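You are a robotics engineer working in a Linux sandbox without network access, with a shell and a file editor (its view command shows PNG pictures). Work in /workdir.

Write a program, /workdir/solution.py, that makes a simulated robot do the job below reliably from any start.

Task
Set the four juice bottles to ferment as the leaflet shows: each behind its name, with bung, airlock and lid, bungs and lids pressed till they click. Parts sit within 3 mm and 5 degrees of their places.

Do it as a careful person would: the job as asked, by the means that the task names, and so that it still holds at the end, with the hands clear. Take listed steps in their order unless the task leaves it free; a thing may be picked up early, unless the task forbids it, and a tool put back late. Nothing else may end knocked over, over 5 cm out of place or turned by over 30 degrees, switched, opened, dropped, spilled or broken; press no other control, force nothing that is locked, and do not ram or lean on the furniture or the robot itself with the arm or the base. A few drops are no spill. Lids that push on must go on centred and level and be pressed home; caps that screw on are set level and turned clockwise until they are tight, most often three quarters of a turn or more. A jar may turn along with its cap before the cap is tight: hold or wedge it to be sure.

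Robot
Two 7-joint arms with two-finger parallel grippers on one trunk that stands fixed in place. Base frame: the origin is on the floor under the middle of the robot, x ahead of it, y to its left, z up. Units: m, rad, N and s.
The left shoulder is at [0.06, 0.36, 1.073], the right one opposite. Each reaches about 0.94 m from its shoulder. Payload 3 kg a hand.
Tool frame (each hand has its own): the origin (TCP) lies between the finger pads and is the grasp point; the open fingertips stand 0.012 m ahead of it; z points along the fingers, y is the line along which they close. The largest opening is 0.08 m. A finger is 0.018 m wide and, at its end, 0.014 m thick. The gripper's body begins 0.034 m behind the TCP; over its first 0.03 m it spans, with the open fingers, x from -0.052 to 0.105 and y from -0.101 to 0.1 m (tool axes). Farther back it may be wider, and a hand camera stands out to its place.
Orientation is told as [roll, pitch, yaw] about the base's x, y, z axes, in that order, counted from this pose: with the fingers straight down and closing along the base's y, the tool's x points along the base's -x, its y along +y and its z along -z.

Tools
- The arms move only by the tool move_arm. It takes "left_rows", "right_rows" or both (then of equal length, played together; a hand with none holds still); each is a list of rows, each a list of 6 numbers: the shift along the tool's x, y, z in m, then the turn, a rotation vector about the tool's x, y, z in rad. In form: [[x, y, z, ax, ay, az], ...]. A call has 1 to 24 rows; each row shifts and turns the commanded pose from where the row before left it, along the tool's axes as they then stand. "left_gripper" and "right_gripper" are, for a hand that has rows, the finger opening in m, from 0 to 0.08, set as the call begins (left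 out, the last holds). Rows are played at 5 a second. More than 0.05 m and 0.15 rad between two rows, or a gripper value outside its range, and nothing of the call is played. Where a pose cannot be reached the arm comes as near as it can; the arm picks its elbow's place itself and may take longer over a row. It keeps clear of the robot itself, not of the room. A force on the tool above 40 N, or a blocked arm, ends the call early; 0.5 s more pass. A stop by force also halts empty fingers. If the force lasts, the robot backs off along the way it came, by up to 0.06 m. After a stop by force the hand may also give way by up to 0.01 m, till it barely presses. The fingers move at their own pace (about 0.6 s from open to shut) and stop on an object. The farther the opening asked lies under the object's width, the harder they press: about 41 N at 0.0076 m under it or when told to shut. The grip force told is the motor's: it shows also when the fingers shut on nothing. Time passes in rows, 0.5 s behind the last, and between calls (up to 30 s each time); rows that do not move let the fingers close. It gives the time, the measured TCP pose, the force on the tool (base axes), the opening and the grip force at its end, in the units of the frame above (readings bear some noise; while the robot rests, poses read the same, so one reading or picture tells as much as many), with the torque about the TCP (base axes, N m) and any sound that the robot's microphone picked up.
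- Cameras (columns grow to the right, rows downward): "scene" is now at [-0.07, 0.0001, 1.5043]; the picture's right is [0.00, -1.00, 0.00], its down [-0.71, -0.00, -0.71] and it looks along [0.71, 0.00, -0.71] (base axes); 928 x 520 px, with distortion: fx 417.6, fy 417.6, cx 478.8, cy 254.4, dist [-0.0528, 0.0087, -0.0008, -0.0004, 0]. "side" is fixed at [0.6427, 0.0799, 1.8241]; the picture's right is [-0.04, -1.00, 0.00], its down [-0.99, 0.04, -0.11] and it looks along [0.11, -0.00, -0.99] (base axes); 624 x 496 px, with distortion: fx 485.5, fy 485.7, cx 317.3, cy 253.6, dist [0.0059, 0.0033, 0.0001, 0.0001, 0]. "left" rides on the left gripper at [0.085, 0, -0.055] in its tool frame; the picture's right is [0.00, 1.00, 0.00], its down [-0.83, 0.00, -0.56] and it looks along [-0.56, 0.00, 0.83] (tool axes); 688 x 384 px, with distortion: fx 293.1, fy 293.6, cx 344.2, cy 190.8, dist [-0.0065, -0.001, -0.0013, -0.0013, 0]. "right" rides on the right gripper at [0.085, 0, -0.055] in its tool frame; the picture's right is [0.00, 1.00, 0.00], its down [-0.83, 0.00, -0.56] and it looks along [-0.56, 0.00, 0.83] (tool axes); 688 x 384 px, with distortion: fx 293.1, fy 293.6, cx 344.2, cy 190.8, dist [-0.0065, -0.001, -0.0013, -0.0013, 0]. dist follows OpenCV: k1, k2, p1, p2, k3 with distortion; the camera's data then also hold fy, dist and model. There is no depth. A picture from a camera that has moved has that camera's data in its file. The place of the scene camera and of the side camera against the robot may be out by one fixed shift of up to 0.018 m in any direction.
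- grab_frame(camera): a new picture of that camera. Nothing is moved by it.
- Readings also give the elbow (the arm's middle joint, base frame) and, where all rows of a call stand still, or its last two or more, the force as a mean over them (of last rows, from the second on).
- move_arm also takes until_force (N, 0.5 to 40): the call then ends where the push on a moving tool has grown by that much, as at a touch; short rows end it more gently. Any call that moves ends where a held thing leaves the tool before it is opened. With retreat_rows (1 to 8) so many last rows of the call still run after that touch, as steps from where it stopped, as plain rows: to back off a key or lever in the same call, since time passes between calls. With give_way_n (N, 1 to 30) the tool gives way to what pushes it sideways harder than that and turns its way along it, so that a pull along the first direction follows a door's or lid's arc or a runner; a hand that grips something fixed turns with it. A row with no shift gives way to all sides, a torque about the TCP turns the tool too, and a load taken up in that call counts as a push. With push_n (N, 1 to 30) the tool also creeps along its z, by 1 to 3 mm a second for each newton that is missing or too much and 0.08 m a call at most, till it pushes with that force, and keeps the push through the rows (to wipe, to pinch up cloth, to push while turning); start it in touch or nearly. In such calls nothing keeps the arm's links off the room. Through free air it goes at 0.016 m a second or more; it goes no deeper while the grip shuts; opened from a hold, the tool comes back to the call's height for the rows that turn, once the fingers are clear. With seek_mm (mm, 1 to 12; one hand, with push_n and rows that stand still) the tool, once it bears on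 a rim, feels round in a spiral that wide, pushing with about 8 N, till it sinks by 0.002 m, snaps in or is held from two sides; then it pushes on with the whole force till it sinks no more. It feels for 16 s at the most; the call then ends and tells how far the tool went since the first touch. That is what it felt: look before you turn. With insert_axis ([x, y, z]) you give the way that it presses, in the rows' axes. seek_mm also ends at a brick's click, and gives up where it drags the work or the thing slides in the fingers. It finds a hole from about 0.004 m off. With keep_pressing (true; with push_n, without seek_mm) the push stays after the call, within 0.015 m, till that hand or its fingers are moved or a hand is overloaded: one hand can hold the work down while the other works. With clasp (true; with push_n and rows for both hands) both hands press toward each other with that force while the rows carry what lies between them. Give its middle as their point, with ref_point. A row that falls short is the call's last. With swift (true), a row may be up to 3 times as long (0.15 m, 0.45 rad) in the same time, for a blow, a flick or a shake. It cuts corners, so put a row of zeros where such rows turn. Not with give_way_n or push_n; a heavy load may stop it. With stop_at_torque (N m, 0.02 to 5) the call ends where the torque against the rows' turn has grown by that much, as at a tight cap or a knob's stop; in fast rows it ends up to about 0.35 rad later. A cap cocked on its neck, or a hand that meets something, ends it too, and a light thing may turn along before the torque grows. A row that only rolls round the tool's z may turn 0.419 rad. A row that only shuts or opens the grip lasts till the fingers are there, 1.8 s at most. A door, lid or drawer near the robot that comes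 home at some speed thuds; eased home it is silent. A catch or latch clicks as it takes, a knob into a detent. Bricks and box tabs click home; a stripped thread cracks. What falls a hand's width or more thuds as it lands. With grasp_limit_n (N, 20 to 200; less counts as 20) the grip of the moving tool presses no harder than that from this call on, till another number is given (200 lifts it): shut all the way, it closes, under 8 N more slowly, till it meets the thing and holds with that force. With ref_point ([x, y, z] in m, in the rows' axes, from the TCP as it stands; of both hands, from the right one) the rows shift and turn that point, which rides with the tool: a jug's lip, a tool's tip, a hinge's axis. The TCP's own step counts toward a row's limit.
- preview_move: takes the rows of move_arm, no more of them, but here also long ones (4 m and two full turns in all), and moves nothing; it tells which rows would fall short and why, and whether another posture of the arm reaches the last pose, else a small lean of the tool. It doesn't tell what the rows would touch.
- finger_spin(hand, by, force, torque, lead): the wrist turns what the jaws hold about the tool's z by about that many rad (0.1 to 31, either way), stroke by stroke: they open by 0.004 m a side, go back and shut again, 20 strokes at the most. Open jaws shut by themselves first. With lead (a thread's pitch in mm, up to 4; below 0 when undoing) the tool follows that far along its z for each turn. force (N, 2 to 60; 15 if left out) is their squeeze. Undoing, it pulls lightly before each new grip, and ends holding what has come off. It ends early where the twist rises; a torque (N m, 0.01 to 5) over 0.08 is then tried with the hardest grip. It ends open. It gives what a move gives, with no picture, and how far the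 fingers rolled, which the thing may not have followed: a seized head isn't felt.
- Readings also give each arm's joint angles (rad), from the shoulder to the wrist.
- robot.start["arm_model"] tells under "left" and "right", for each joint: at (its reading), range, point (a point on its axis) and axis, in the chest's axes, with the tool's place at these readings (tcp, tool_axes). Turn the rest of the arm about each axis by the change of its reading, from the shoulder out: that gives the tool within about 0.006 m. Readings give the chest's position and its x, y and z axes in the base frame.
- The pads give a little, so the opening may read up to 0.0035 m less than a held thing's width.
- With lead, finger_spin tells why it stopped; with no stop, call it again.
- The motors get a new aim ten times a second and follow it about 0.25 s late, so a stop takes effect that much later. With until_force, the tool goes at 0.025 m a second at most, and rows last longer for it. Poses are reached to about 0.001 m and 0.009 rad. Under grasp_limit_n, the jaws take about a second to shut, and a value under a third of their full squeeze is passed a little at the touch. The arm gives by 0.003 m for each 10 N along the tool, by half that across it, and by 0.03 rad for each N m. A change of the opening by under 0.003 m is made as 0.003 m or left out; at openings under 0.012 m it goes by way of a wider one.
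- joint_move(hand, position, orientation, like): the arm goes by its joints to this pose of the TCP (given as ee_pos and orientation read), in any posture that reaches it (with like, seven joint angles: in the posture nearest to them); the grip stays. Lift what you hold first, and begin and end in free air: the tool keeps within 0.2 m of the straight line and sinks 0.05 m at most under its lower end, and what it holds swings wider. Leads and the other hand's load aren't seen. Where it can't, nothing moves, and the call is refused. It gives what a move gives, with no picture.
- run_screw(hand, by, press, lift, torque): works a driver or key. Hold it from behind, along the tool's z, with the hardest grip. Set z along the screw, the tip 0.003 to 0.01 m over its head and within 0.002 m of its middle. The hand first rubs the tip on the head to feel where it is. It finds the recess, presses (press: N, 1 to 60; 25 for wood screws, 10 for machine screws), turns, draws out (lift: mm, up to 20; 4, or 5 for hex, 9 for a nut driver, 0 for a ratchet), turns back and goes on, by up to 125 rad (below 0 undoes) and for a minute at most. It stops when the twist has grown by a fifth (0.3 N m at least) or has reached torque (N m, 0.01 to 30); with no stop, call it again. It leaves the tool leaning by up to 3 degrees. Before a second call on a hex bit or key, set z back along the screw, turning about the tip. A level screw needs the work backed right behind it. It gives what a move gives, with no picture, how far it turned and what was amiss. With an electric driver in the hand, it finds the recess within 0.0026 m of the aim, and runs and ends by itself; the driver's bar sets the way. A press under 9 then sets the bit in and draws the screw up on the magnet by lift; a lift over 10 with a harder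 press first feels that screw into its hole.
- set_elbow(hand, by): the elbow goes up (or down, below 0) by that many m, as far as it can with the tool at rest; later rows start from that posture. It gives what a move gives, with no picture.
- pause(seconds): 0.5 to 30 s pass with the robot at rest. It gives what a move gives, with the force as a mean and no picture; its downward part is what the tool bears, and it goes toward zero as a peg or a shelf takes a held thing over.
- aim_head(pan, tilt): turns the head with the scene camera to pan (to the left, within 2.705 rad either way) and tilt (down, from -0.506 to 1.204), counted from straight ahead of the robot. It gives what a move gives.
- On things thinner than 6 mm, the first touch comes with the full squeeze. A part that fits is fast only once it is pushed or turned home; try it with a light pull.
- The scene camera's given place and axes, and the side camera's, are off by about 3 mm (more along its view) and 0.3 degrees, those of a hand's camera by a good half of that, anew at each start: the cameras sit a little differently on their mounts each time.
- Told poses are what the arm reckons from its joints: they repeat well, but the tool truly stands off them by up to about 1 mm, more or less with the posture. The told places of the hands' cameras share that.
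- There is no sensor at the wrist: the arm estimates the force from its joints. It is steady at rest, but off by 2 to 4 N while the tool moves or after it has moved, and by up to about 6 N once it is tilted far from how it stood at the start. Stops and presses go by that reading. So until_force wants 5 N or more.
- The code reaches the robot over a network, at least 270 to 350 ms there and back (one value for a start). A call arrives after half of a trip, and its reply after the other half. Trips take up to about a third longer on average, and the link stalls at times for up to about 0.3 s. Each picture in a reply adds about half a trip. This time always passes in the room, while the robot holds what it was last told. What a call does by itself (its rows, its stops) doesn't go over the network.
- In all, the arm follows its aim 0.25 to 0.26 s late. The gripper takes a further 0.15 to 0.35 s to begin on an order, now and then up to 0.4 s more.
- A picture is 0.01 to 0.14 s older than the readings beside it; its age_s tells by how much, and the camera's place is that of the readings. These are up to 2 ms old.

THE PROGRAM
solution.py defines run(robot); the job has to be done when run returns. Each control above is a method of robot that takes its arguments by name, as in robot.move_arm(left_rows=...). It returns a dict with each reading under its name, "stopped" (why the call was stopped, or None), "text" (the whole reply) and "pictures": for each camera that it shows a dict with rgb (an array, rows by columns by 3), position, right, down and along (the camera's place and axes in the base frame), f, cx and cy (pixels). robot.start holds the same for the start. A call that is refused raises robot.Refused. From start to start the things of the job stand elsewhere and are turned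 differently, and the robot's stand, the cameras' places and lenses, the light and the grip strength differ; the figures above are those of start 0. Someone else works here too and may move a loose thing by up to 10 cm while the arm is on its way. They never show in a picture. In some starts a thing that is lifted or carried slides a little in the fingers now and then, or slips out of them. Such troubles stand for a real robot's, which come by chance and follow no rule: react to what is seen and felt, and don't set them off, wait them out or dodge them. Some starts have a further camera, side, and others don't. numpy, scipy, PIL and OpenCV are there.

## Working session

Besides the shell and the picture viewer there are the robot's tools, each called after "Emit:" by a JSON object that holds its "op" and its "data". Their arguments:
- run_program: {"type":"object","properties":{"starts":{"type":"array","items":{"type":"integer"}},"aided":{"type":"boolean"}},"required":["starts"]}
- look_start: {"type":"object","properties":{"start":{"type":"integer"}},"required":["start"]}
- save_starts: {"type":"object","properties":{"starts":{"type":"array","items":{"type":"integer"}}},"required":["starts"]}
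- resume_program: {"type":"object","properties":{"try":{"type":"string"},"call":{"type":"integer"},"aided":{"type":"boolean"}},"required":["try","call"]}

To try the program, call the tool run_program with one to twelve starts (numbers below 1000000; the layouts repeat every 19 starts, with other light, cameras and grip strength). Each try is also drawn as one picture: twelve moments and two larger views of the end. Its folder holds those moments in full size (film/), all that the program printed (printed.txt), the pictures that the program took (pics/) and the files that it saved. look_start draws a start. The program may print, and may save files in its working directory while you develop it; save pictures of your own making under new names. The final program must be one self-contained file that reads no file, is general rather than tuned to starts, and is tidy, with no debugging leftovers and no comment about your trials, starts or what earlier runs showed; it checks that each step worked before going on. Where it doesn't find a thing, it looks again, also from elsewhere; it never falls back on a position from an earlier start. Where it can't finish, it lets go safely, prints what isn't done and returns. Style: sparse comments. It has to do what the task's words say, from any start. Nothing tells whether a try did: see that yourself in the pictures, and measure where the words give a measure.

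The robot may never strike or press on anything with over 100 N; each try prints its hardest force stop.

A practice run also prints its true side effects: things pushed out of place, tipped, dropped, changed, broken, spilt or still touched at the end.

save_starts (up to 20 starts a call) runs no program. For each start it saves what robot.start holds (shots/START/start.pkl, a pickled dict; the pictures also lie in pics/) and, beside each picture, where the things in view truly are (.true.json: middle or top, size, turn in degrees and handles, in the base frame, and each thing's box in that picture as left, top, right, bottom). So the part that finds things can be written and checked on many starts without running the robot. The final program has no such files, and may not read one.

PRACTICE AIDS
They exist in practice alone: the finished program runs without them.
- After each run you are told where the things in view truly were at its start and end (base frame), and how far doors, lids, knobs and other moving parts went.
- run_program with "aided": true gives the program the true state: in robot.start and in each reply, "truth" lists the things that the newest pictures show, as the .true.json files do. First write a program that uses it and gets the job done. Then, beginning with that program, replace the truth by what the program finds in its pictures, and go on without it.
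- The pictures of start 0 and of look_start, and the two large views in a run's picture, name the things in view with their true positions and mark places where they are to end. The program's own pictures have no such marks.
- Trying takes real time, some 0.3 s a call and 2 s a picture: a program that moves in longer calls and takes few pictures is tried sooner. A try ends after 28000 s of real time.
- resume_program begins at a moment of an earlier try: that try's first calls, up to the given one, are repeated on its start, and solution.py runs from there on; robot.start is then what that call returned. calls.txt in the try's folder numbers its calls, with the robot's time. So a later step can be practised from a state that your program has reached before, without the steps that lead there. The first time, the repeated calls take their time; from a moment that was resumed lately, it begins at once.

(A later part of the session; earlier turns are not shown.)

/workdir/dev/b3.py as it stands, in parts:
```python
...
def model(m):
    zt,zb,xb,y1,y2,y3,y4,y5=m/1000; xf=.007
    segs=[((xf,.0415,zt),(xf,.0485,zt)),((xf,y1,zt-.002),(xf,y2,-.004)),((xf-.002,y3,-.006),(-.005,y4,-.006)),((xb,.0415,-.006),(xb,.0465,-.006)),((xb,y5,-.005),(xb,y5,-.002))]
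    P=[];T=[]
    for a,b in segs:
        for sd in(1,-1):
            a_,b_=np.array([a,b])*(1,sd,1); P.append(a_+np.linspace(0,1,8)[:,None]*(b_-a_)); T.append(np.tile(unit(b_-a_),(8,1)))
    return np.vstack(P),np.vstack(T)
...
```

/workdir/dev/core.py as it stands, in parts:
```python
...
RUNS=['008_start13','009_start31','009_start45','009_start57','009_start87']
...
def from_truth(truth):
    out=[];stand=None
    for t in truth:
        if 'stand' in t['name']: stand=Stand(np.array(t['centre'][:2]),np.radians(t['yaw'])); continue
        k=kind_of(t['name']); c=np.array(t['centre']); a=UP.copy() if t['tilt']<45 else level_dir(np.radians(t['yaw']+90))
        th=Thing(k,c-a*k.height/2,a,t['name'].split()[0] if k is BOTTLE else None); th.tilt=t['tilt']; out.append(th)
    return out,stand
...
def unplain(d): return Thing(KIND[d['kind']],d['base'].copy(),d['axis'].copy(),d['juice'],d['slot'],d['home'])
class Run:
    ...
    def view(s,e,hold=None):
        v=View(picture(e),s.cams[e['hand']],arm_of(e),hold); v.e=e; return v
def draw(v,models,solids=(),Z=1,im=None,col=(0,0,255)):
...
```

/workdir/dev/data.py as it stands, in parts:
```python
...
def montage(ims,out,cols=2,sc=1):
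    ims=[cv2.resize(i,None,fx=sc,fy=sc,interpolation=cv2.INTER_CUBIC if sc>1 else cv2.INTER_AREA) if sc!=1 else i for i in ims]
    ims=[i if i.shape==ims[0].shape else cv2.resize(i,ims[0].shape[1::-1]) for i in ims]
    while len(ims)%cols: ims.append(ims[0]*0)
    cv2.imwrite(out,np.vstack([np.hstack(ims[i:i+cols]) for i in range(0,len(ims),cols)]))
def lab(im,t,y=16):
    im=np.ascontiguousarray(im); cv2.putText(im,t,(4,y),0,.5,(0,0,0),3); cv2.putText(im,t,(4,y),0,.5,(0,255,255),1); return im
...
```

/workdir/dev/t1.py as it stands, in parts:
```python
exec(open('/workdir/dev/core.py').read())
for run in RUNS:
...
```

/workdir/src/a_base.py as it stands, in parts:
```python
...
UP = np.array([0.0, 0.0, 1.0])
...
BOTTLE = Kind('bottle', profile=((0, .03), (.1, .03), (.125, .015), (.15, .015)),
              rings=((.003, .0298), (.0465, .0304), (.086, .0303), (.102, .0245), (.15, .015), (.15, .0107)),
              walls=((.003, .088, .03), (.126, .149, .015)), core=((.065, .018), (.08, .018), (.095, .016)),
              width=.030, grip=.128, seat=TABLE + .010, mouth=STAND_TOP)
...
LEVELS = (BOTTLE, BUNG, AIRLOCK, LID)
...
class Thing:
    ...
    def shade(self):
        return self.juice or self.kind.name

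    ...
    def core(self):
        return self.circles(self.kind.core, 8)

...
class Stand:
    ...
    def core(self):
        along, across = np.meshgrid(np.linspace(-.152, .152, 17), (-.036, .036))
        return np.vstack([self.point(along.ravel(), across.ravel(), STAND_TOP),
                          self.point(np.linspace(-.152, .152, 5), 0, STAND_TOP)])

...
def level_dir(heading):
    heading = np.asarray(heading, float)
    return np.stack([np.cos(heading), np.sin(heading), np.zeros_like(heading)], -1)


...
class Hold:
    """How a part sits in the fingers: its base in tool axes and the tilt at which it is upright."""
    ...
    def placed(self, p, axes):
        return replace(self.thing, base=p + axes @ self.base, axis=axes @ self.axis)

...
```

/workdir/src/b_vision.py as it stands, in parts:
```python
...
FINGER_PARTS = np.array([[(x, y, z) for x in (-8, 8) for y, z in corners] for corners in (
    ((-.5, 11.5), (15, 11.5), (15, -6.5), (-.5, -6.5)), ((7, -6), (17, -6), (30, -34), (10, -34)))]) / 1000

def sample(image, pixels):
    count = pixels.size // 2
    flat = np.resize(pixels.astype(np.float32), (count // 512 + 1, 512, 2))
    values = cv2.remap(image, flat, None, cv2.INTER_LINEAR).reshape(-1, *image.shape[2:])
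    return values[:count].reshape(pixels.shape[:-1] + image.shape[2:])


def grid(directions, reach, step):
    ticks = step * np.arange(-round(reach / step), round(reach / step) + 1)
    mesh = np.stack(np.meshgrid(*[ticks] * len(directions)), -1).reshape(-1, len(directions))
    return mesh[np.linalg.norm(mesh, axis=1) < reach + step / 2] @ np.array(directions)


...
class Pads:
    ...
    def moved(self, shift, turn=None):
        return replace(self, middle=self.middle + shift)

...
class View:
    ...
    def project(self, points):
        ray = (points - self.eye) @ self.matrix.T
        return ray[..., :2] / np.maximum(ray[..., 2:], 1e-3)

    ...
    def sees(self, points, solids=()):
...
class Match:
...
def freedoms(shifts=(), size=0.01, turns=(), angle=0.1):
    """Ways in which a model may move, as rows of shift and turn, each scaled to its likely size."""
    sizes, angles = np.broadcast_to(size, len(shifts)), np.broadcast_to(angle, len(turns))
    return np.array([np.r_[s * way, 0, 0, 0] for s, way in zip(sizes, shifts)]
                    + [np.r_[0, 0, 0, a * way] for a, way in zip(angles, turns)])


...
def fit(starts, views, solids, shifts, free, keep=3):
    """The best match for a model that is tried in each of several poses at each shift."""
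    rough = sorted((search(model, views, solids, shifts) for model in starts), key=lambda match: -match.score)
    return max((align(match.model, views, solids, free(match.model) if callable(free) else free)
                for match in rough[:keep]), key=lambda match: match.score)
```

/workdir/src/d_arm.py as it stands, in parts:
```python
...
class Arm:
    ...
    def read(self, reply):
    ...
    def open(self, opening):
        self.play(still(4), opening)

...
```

View /workdir/dev/a.png

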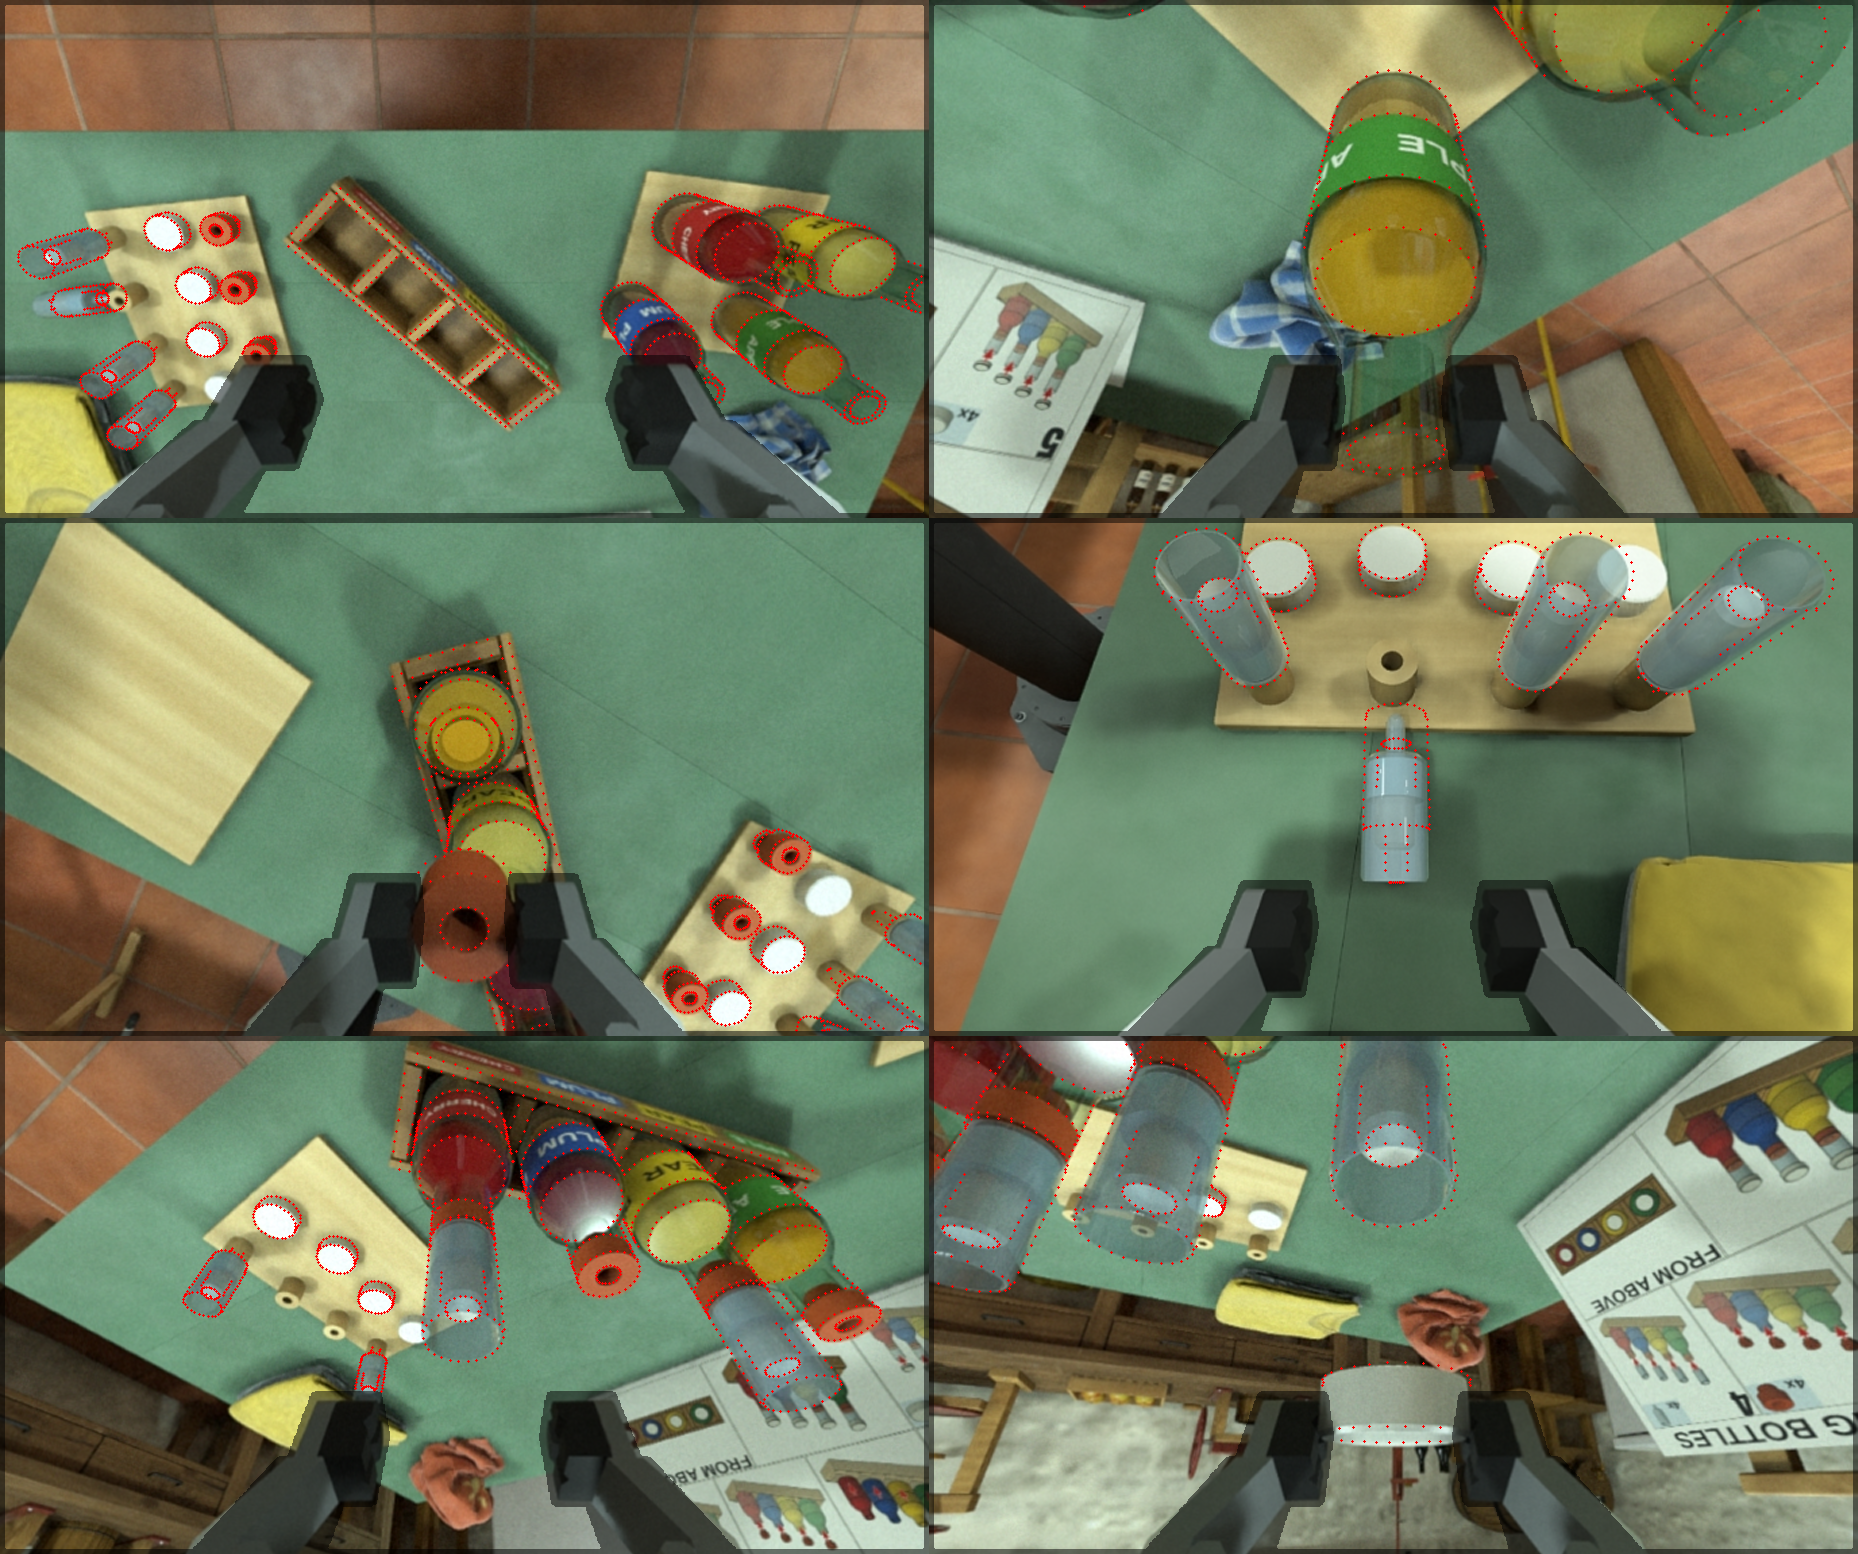

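```bash
cd /workdir; sed -i 's/(30, -34), (10, -34)/(35, -34), (10, -34)/' src/b_vision.py; cat > dev/t2.py <<'E'
exec(open('/workdir/dev/core.py').read())
rng=np.random.default_rng(0); R={}; bad=[]
XY=np.eye(3)[:2]
def truth_world(e):
    T,st=from_truth(e['reply']['truth']); S=T+[st]*bool(st)
    S+=[unplain(t) for t in e.get('things') or [] if t['kind']=='socket']
    return T,st,S
for run in RUNS:
    r=Run(run)
    for e in r.G:
        if e['tag'] not in('far','near','after','hover','over'): continue
        T,st,S=truth_world(e); th=unplain(e['thing']); hold=None
        if e['tag'] in('hover','over'):
            hold=Hold(th,*e['hold']); h=hold.placed(e['p'],e['axes'])
            S=[s for s in S if not(isinstance(s,Thing) and s.kind is th.kind and np.linalg.norm(s.middle-h.middle)<.02)]
            if th.kind is BOTTLE: tr=st
            else:
                u=[unplain(t) for t in e['things'] if t['slot']==e['slot'] and t['kind']==LEVELS[LEVELS.index(th.kind)-1].name][0]
                tr=min([t for t in T if t.kind is u.kind],key=lambda t:np.linalg.norm(t.middle-u.middle),default=None)
                if tr is not None and np.linalg.norm(tr.middle-u.middle)>.01: tr=None
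        else:
            tr=min([t for t in T if t.kind is th.kind],key=lambda t:np.linalg.norm(t.middle-th.middle),default=None)
            if tr is not None and (np.linalg.norm(tr.middle-th.middle)>.02 or not tr.upright): tr=None
        if tr is None: continue
        v=r.view(e,hold); S=[s for s in S if s is not tr]
        t0=time.time()
        m=fit([tr.moved(np.r_[rng.uniform(-.007,.007,2),0])],[v],S,grid(XY,.015,.001),freedoms(XY,.01,[UP] if tr is st else []))
        t0=time.time()-t0
        d=1000*(m.model.middle-tr.middle); y=e['axes'][:,1]; d=np.array([d@np.cross(y,UP),d@y])
        a=rng.uniform(0,6.3); far=tr.moved(.04*level_dir(a))
        neg=fit([far],[v],S,grid(XY,.015,.001),freedoms(XY,.01)) if not any(t is not tr and t.kind is getattr(tr,'kind',0) and np.linalg.norm(t.middle-far.middle)<.025 for t in T) else Match(None,0,0,0)
        key=(e['tag'],'stand' if tr is st else tr.kind.name)
        R.setdefault(key,[]).append([*d,m.edge,m.fill,m.shown,neg.edge,neg.fill,t0,m.score,neg.score])
        if np.linalg.norm(d)>1.8: print(run,e['n'],key,d,'%.2f %.2f %.2f'%(m.edge,m.fill,m.shown)); bad.append(lab(draw(v,[m.model],S),f'{run} {e["n"]}'))
for k,a in sorted(R.items()):
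    a=np.array(a); print('%-6s %-8s'%k,len(a),'err',a[:,:2].mean(0),a[:,:2].std(0),'edge %.2f/%.2f fill %.2f/%.2f shown %.2f score %.2f| neg edge %.2f fill %.2f score %.2f t %.2f'%(a[:,2].min(),np.median(a[:,2]),a[:,3].min(),np.median(a[:,3]),a[:,4].min(),a[:,8].min(),a[:,5].max(),a[:,6].max(),a[:,9].max(),a[:,7].mean()))
if bad: montage(bad[:12],'/workdir/dev/a.png',3,.9)
E
python3 dev/t2.py
```

```text
008_start13 39 ('far', 'bottle') [-1.79 -0.25] 0.50 0.91 1.00
008_start13 56 ('after', 'bottle') [-2.27 -0.66] 0.41 0.88 0.67
008_start13 88 ('hover', 'stand') [-8.33  1.3 ] 0.51 0.90 0.53
008_start13 122 ('far', 'bung') [-1.83  0.32] 0.74 1.00 1.00
008_start13 124 ('near', 'bung') [-1.9   0.52] 0.70 1.00 1.00
008_start13 132 ('hover', 'bottle') [-1.71 -0.75] 0.46 0.99 0.84
008_start13 210 ('after', 'airlock') [-2.19 -0.17] 0.28 1.00 0.93
008_start13 269 ('far', 'lid') [-1.88  0.18] 0.62 1.00 1.00
008_start13 271 ('near', 'lid') [-2.68  0.37] 0.49 1.00 1.00
008_start13 316 ('far', 'lid') [-2.44  0.17] 0.59 1.00 1.00
008_start13 318 ('near', 'lid') [-3.07  0.32] 0.50 1.00 1.00
008_start13 338 ('far', 'lid') [-1.79 -0.4 ] 0.63 1.00 1.00
008_start13 340 ('near', 'lid') [-2.58 -0.4 ] 0.51 1.00 1.00
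009_start31 22 ('far', 'bottle') [-1.82 -0.14] 0.54 0.95 1.00
009_start31 24 ('near', 'bottle') [-1.9   0.17] 0.47 0.91 0.94
009_start31 244 ('far', 'airlock') [1.6  0.86] 0.50 1.00 0.96
009_start31 288 ('after', 'airlock') [1.92 0.77] 0.46 1.00 0.96
009_start31 300 ('hover', 'bung') [ 2.35 -0.71] 0.49 1.00 0.82
009_start31 302 ('over', 'bung') [ 2.46 -0.56] 0.40 0.92 0.82
009_start31 307 ('after', 'airlock') [ 2.8  -0.46] 0.40 1.00 0.91
009_start45 238 ('far', 'airlock') [1.87 0.1 ] 0.31 0.99 0.96
009_start57 356 ('near', 'lid') [-2.38  0.61] 0.47 1.00 1.00
009_start87 50 ('hover', 'stand') [9.75 1.23] 0.60 0.89 0.33
009_start87 52 ('over', 'stand') [-2.35 -1.87] 0.61 0.82 0.32
009_start87 68 ('hover', 'stand') [-5.46 -2.86] 0.57 0.75 0.23
009_start87 70 ('over', 'stand') [-5.7  -2.51] 0.53 0.86 0.23
after  airlock  21 err [0.18 0.01] [0.99 0.49] edge 0.28/0.43 fill 0.82/1.00 shown 0.91 score 0.77| neg edge 0.21 fill 1.00 score 0.66 t 0.02
after  bottle   20 err [-0.26 -0.02] [0.74 0.49] edge 0.37/0.51 fill 0.21/0.89 shown 0.67 score 0.60| neg edge 0.15 fill 0.92 score 0.61 t 0.03
after  bung     20 err [ 0.1  -0.06] [0.61 0.48] edge 0.55/0.69 fill 0.94/1.00 shown 0.84 score 1.05| neg edge 0.25 fill 0.87 score 0.41 t 0.02
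after  lid      15 err [-0.33 -0.18] [0.65 0.56] edge 0.47/0.61 fill 0.00/1.00 shown 1.00 score 0.56| neg edge 0.20 fill 0.99 score 0.68 t 0.02
far    airlock  20 err [0.   0.04] [0.85 0.66] edge 0.31/0.45 fill 0.49/0.86 shown 0.96 score 0.73| neg edge 0.19 fill 0.93 score 0.59 t 0.02
far    bottle   20 err [-0.1   0.07] [0.81 0.57] edge 0.35/0.54 fill 0.56/0.87 shown 0.87 score 0.75| neg edge 0.11 fill 0.96 score 0.59 t 0.03
far    bung     20 err [-0.1   0.07] [0.77 0.6 ] edge 0.65/0.69 fill 0.94/1.00 shown 1.00 score 1.14| neg edge 0.17 fill 0.37 score 0.30 t 0.02
far    lid      15 err [-0.75  0.11] [0.82 0.56] edge 0.48/0.62 fill 0.94/1.00 shown 1.00 score 0.95| neg edge 0.18 fill 0.23 score 0.18 t 0.01
hover  airlock  17 err [ 0.07 -0.09] [0.43 0.43] edge 0.34/0.51 fill 0.85/0.96 shown 0.86 score 0.84| neg edge 0.39 fill 0.97 score 0.57 t 0.02
hover  bottle   20 err [-0.02 -0.11] [0.66 0.53] edge 0.38/0.44 fill 0.44/0.84 shown 0.51 score 0.63| neg edge 0.11 fill 0.63 score 0.38 t 0.03
hover  bung     21 err [0.23 0.11] [0.87 0.53] edge 0.49/0.70 fill 0.95/1.00 shown 0.82 score 0.99| neg edge 0.27 fill 0.91 score 0.56 t 0.02
hover  stand    20 err [-0.24 -0.01] [3.15 0.96] edge 0.47/0.59 fill 0.56/0.94 shown 0.04 score 0.75| neg edge 0.71 fill 1.00 score 1.21 t 0.02
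near   airlock  20 err [0.05 0.04] [0.79 0.61] edge 0.30/0.42 fill 0.35/0.94 shown 0.96 score 0.54| neg edge 0.20 fill 1.00 score 0.62 t 0.02
near   bottle   20 err [-0.09  0.07] [0.73 0.46] edge 0.42/0.51 fill 0.56/0.80 shown 0.80 score 0.82| neg edge 0.10 fill 0.84 score 0.48 t 0.03
near   bung     20 err [-0.22  0.08] [0.91 0.58] edge 0.61/0.66 fill 0.85/1.00 shown 1.00 score 1.08| neg edge 0.31 fill 0.43 score 0.50 t 0.02
near   lid      15 err [-1.17  0.06] [1.16 0.47] edge 0.41/0.49 fill 0.85/1.00 shown 1.00 score 0.86| neg edge 0.16 fill 0.75 score 0.53 t 0.01
over   airlock  17 err [-0.   -0.04] [0.73 0.36] edge 0.26/0.42 fill 0.92/1.00 shown 0.28 score 0.76| neg edge 0.37 fill 1.00 score 0.66 t 0.02
over   bottle   20 err [-0.18 -0.09] [0.51 0.51] edge 0.36/0.44 fill 0.64/0.85 shown 0.62 score 0.68| neg edge 0.17 fill 0.83 score 0.49 t 0.03
over   bung     21 err [0.09 0.06] [0.96 0.46] edge 0.40/0.67 fill 0.78/0.96 shown 0.59 score 0.86| neg edge 0.59 fill 0.39 score 0.59 t 0.02
over   stand    20 err [-0.36 -0.19] [1.48 0.89] edge 0.42/0.57 fill 0.45/0.88 shown 0.07 score 0.64| neg edge 0.70 fill 0.99 score 1.19 t 0.02
```

```bash
cd /workdir; cat > dev/t3.py <<'E'
exec(open('/workdir/dev/core.py').read())
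# colours at core points
C={}; low=[]
for run in RUNS:
    r=Run(run)
    for e in r.G:
        T,st=from_truth(e['reply']['truth']); S=T+[st]*bool(st); v=r.view(e)
        if any(not t.upright for t in T) and 0: continue
        for t in S:
            if t is not st and (not t.upright or t.tilt>2): continue
            P=t.core(); P=P[v.sees(P,[s for s in S if s is not t])]
            if len(P)<10 or np.linalg.norm(t.middle-v.eye)>.55: continue
            px=v.project(P); c=sample(v.colour,px); f=sample(v.shade(t.shade),px).mean()
            C.setdefault(t.shade,[]).append((c,f,run,e['n'],np.median(c,0)))
        px=np.random.rand(60,2)*(680,260)+4; C.setdefault('bg',[]).append((sample(v.colour,px),1,run,0,0))
pickle.dump(C,open('/workdir/dev/t3.pkl','wb'))
ims=[]
for k,a in C.items():
    c=np.vstack([x[0] for x in a]); f=np.array([x[1] for x in a])
    print(k,len(a),'fill pct',np.percentile(f,[1,5,25,50]),'l',np.percentile(c[:,2],[1,10,50,90,99]))
    if k!='bg': print('    ',[(x[2][-2:],x[3],x[4].round(2).tolist().__repr__()[:0]+str(x[4])) for x in sorted(a,key=lambda x:x[1])[:5]])
    H=np.histogram2d(-c[:,1],c[:,0],(300,300),((-1.2,1.8),(-.8,2.2)))[0]; im=cv2.resize(cv2.applyColorMap((255*np.log1p(H)/np.log1p(H.max())).astype('u1'),cv2.COLORMAP_INFERNO),None,fx=1.5,fy=1.5)
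    for g in np.arange(-1.5,2.1,.5):
        cv2.line(im,(int((g+.8)*150),0),(int((g+.8)*150),450),(60,60,60) if g else (130,130,130)); cv2.line(im,(0,int((1.2-g)*150)),(450,int((1.2-g)*150)),(60,60,60) if g else (130,130,130))
    for n in ([k] if k!='bg' else SHADES):
        for (u0,u1),(v0,v1),_ in SHADES[n]: cv2.rectangle(im,(int((u0+.8)*150),int((1.2-v0)*150)),(int((u1+.8)*150),int((1.2-v1)*150)),(0,255,0))
    ims.append(lab(im,k))
montage(ims,'/workdir/dev/a.png',3,1.3)
E
python3 dev/t3.py
```

```text
apple 232 fill pct [0.19 0.25 0.69 0.88] l [-1.21 -0.77 -0.31  0.03  0.71]
     [('87', 504, '[ 0.42 -0.4   0.05]'), ('87', 454, '[ 0.42 -0.42  0.04]'), ('87', 404, '[ 0.44 -0.47  0.03]'), ('87', 429, '[ 0.43 -0.42  0.05]'), ('87', 379, '[ 0.44 -0.49  0.03]')]
pear 261 fill pct [0.22 0.37 0.86 0.95] l [-0.96 -0.45  0.05  0.29  0.78]
     [('87', 228, '[ 0.27 -0.05  0.59]'), ('87', 230, '[0.32 0.07 0.79]'), ('31', 67, '[ 0.29 -0.01  0.54]'), ('87', 278, '[ 0.31 -0.23 -0.01]'), ('31', 69, '[ 0.3  -0.11  0.48]')]
plum 257 fill pct [0.12 0.27 0.55 0.72] l [-1.56 -1.11 -0.76 -0.37  0.75]
     [('87', 346, '[ 0.65  0.05 -0.77]'), ('45', 233, '[0.25 0.29 0.7 ]'), ('87', 259, '[ 0.67 -0.01 -0.83]'), ('87', 266, '[ 0.7   0.04 -0.82]'), ('13', 69, '[0.41 0.19 0.01]')]
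cherry 230 fill pct [0.13 0.32 0.67 0.75] l [-1.52 -1.17 -0.86 -0.44  0.56]
     [('31', 151, '[0.35 0.16 0.31]'), ('57', 365, '[0.53 0.16 0.07]'), ('31', 262, '[ 0.64  0.16 -0.14]'), ('31', 234, '[ 0.65  0.15 -0.19]'), ('87', 30, '[ 0.99 -0.01 -0.74]')]
bg 614 fill pct [1. 1. 1. 1.] l [-1.29 -0.5   0.02  0.44  0.71]
bung 676 fill pct [0.77 0.9  0.99 1.  ] l [-1.27 -0.8  -0.15  0.06  0.17]
     [('13', 157, '[ 0.79 -0.07 -0.07]'), ('13', 155, '[ 1.02 -0.47 -0.94]'), ('57', 175, '[ 0.82 -0.14 -0.44]'), ('45', 156, '[ 1.03 -0.54 -1.1 ]'), ('13', 132, '[ 0.92 -0.27 -0.38]')]
stand 317 fill pct [0.42 0.67 0.84 0.92] l [-1.05 -0.62 -0.05  0.18  0.31]
     [('87', 126, '[ 0.39 -0.03 -0.07]'), ('87', 128, '[ 0.4  -0.05 -0.14]'), ('87', 93, '[ 0.41 -0.06 -0.13]'), ('87', 136, '[ 0.41 -0.07 -0.2 ]'), ('87', 88, '[ 0.43 -0.09 -0.18]')]
airlock 695 fill pct [0.52 0.68 0.91 0.99] l [-0.31 -0.15  0.01  0.21  0.66]
     [('57', 396, '[0.24 0.17 0.66]'), ('45', 192, '[ 0.23  0.07 -0.05]'), ('87', 14, '[0.25 0.1  0.15]'), ('45', 14, '[ 0.21  0.1  -0.03]'), ('45', 190, '[ 0.23  0.07 -0.05]')]
lid 748 fill pct [0.27 0.88 1.   1.  ] l [-0.06  0.43  0.71  0.82  0.94]
     [('45', 71, '[0.12 0.32 0.59]'), ('45', 71, '[0.12 0.33 0.59]'), ('45', 71, '[0.12 0.33 0.6 ]'), ('45', 78, '[0.12 0.29 0.59]'), ('45', 73, '[0.12 0.29 0.62]')]
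```

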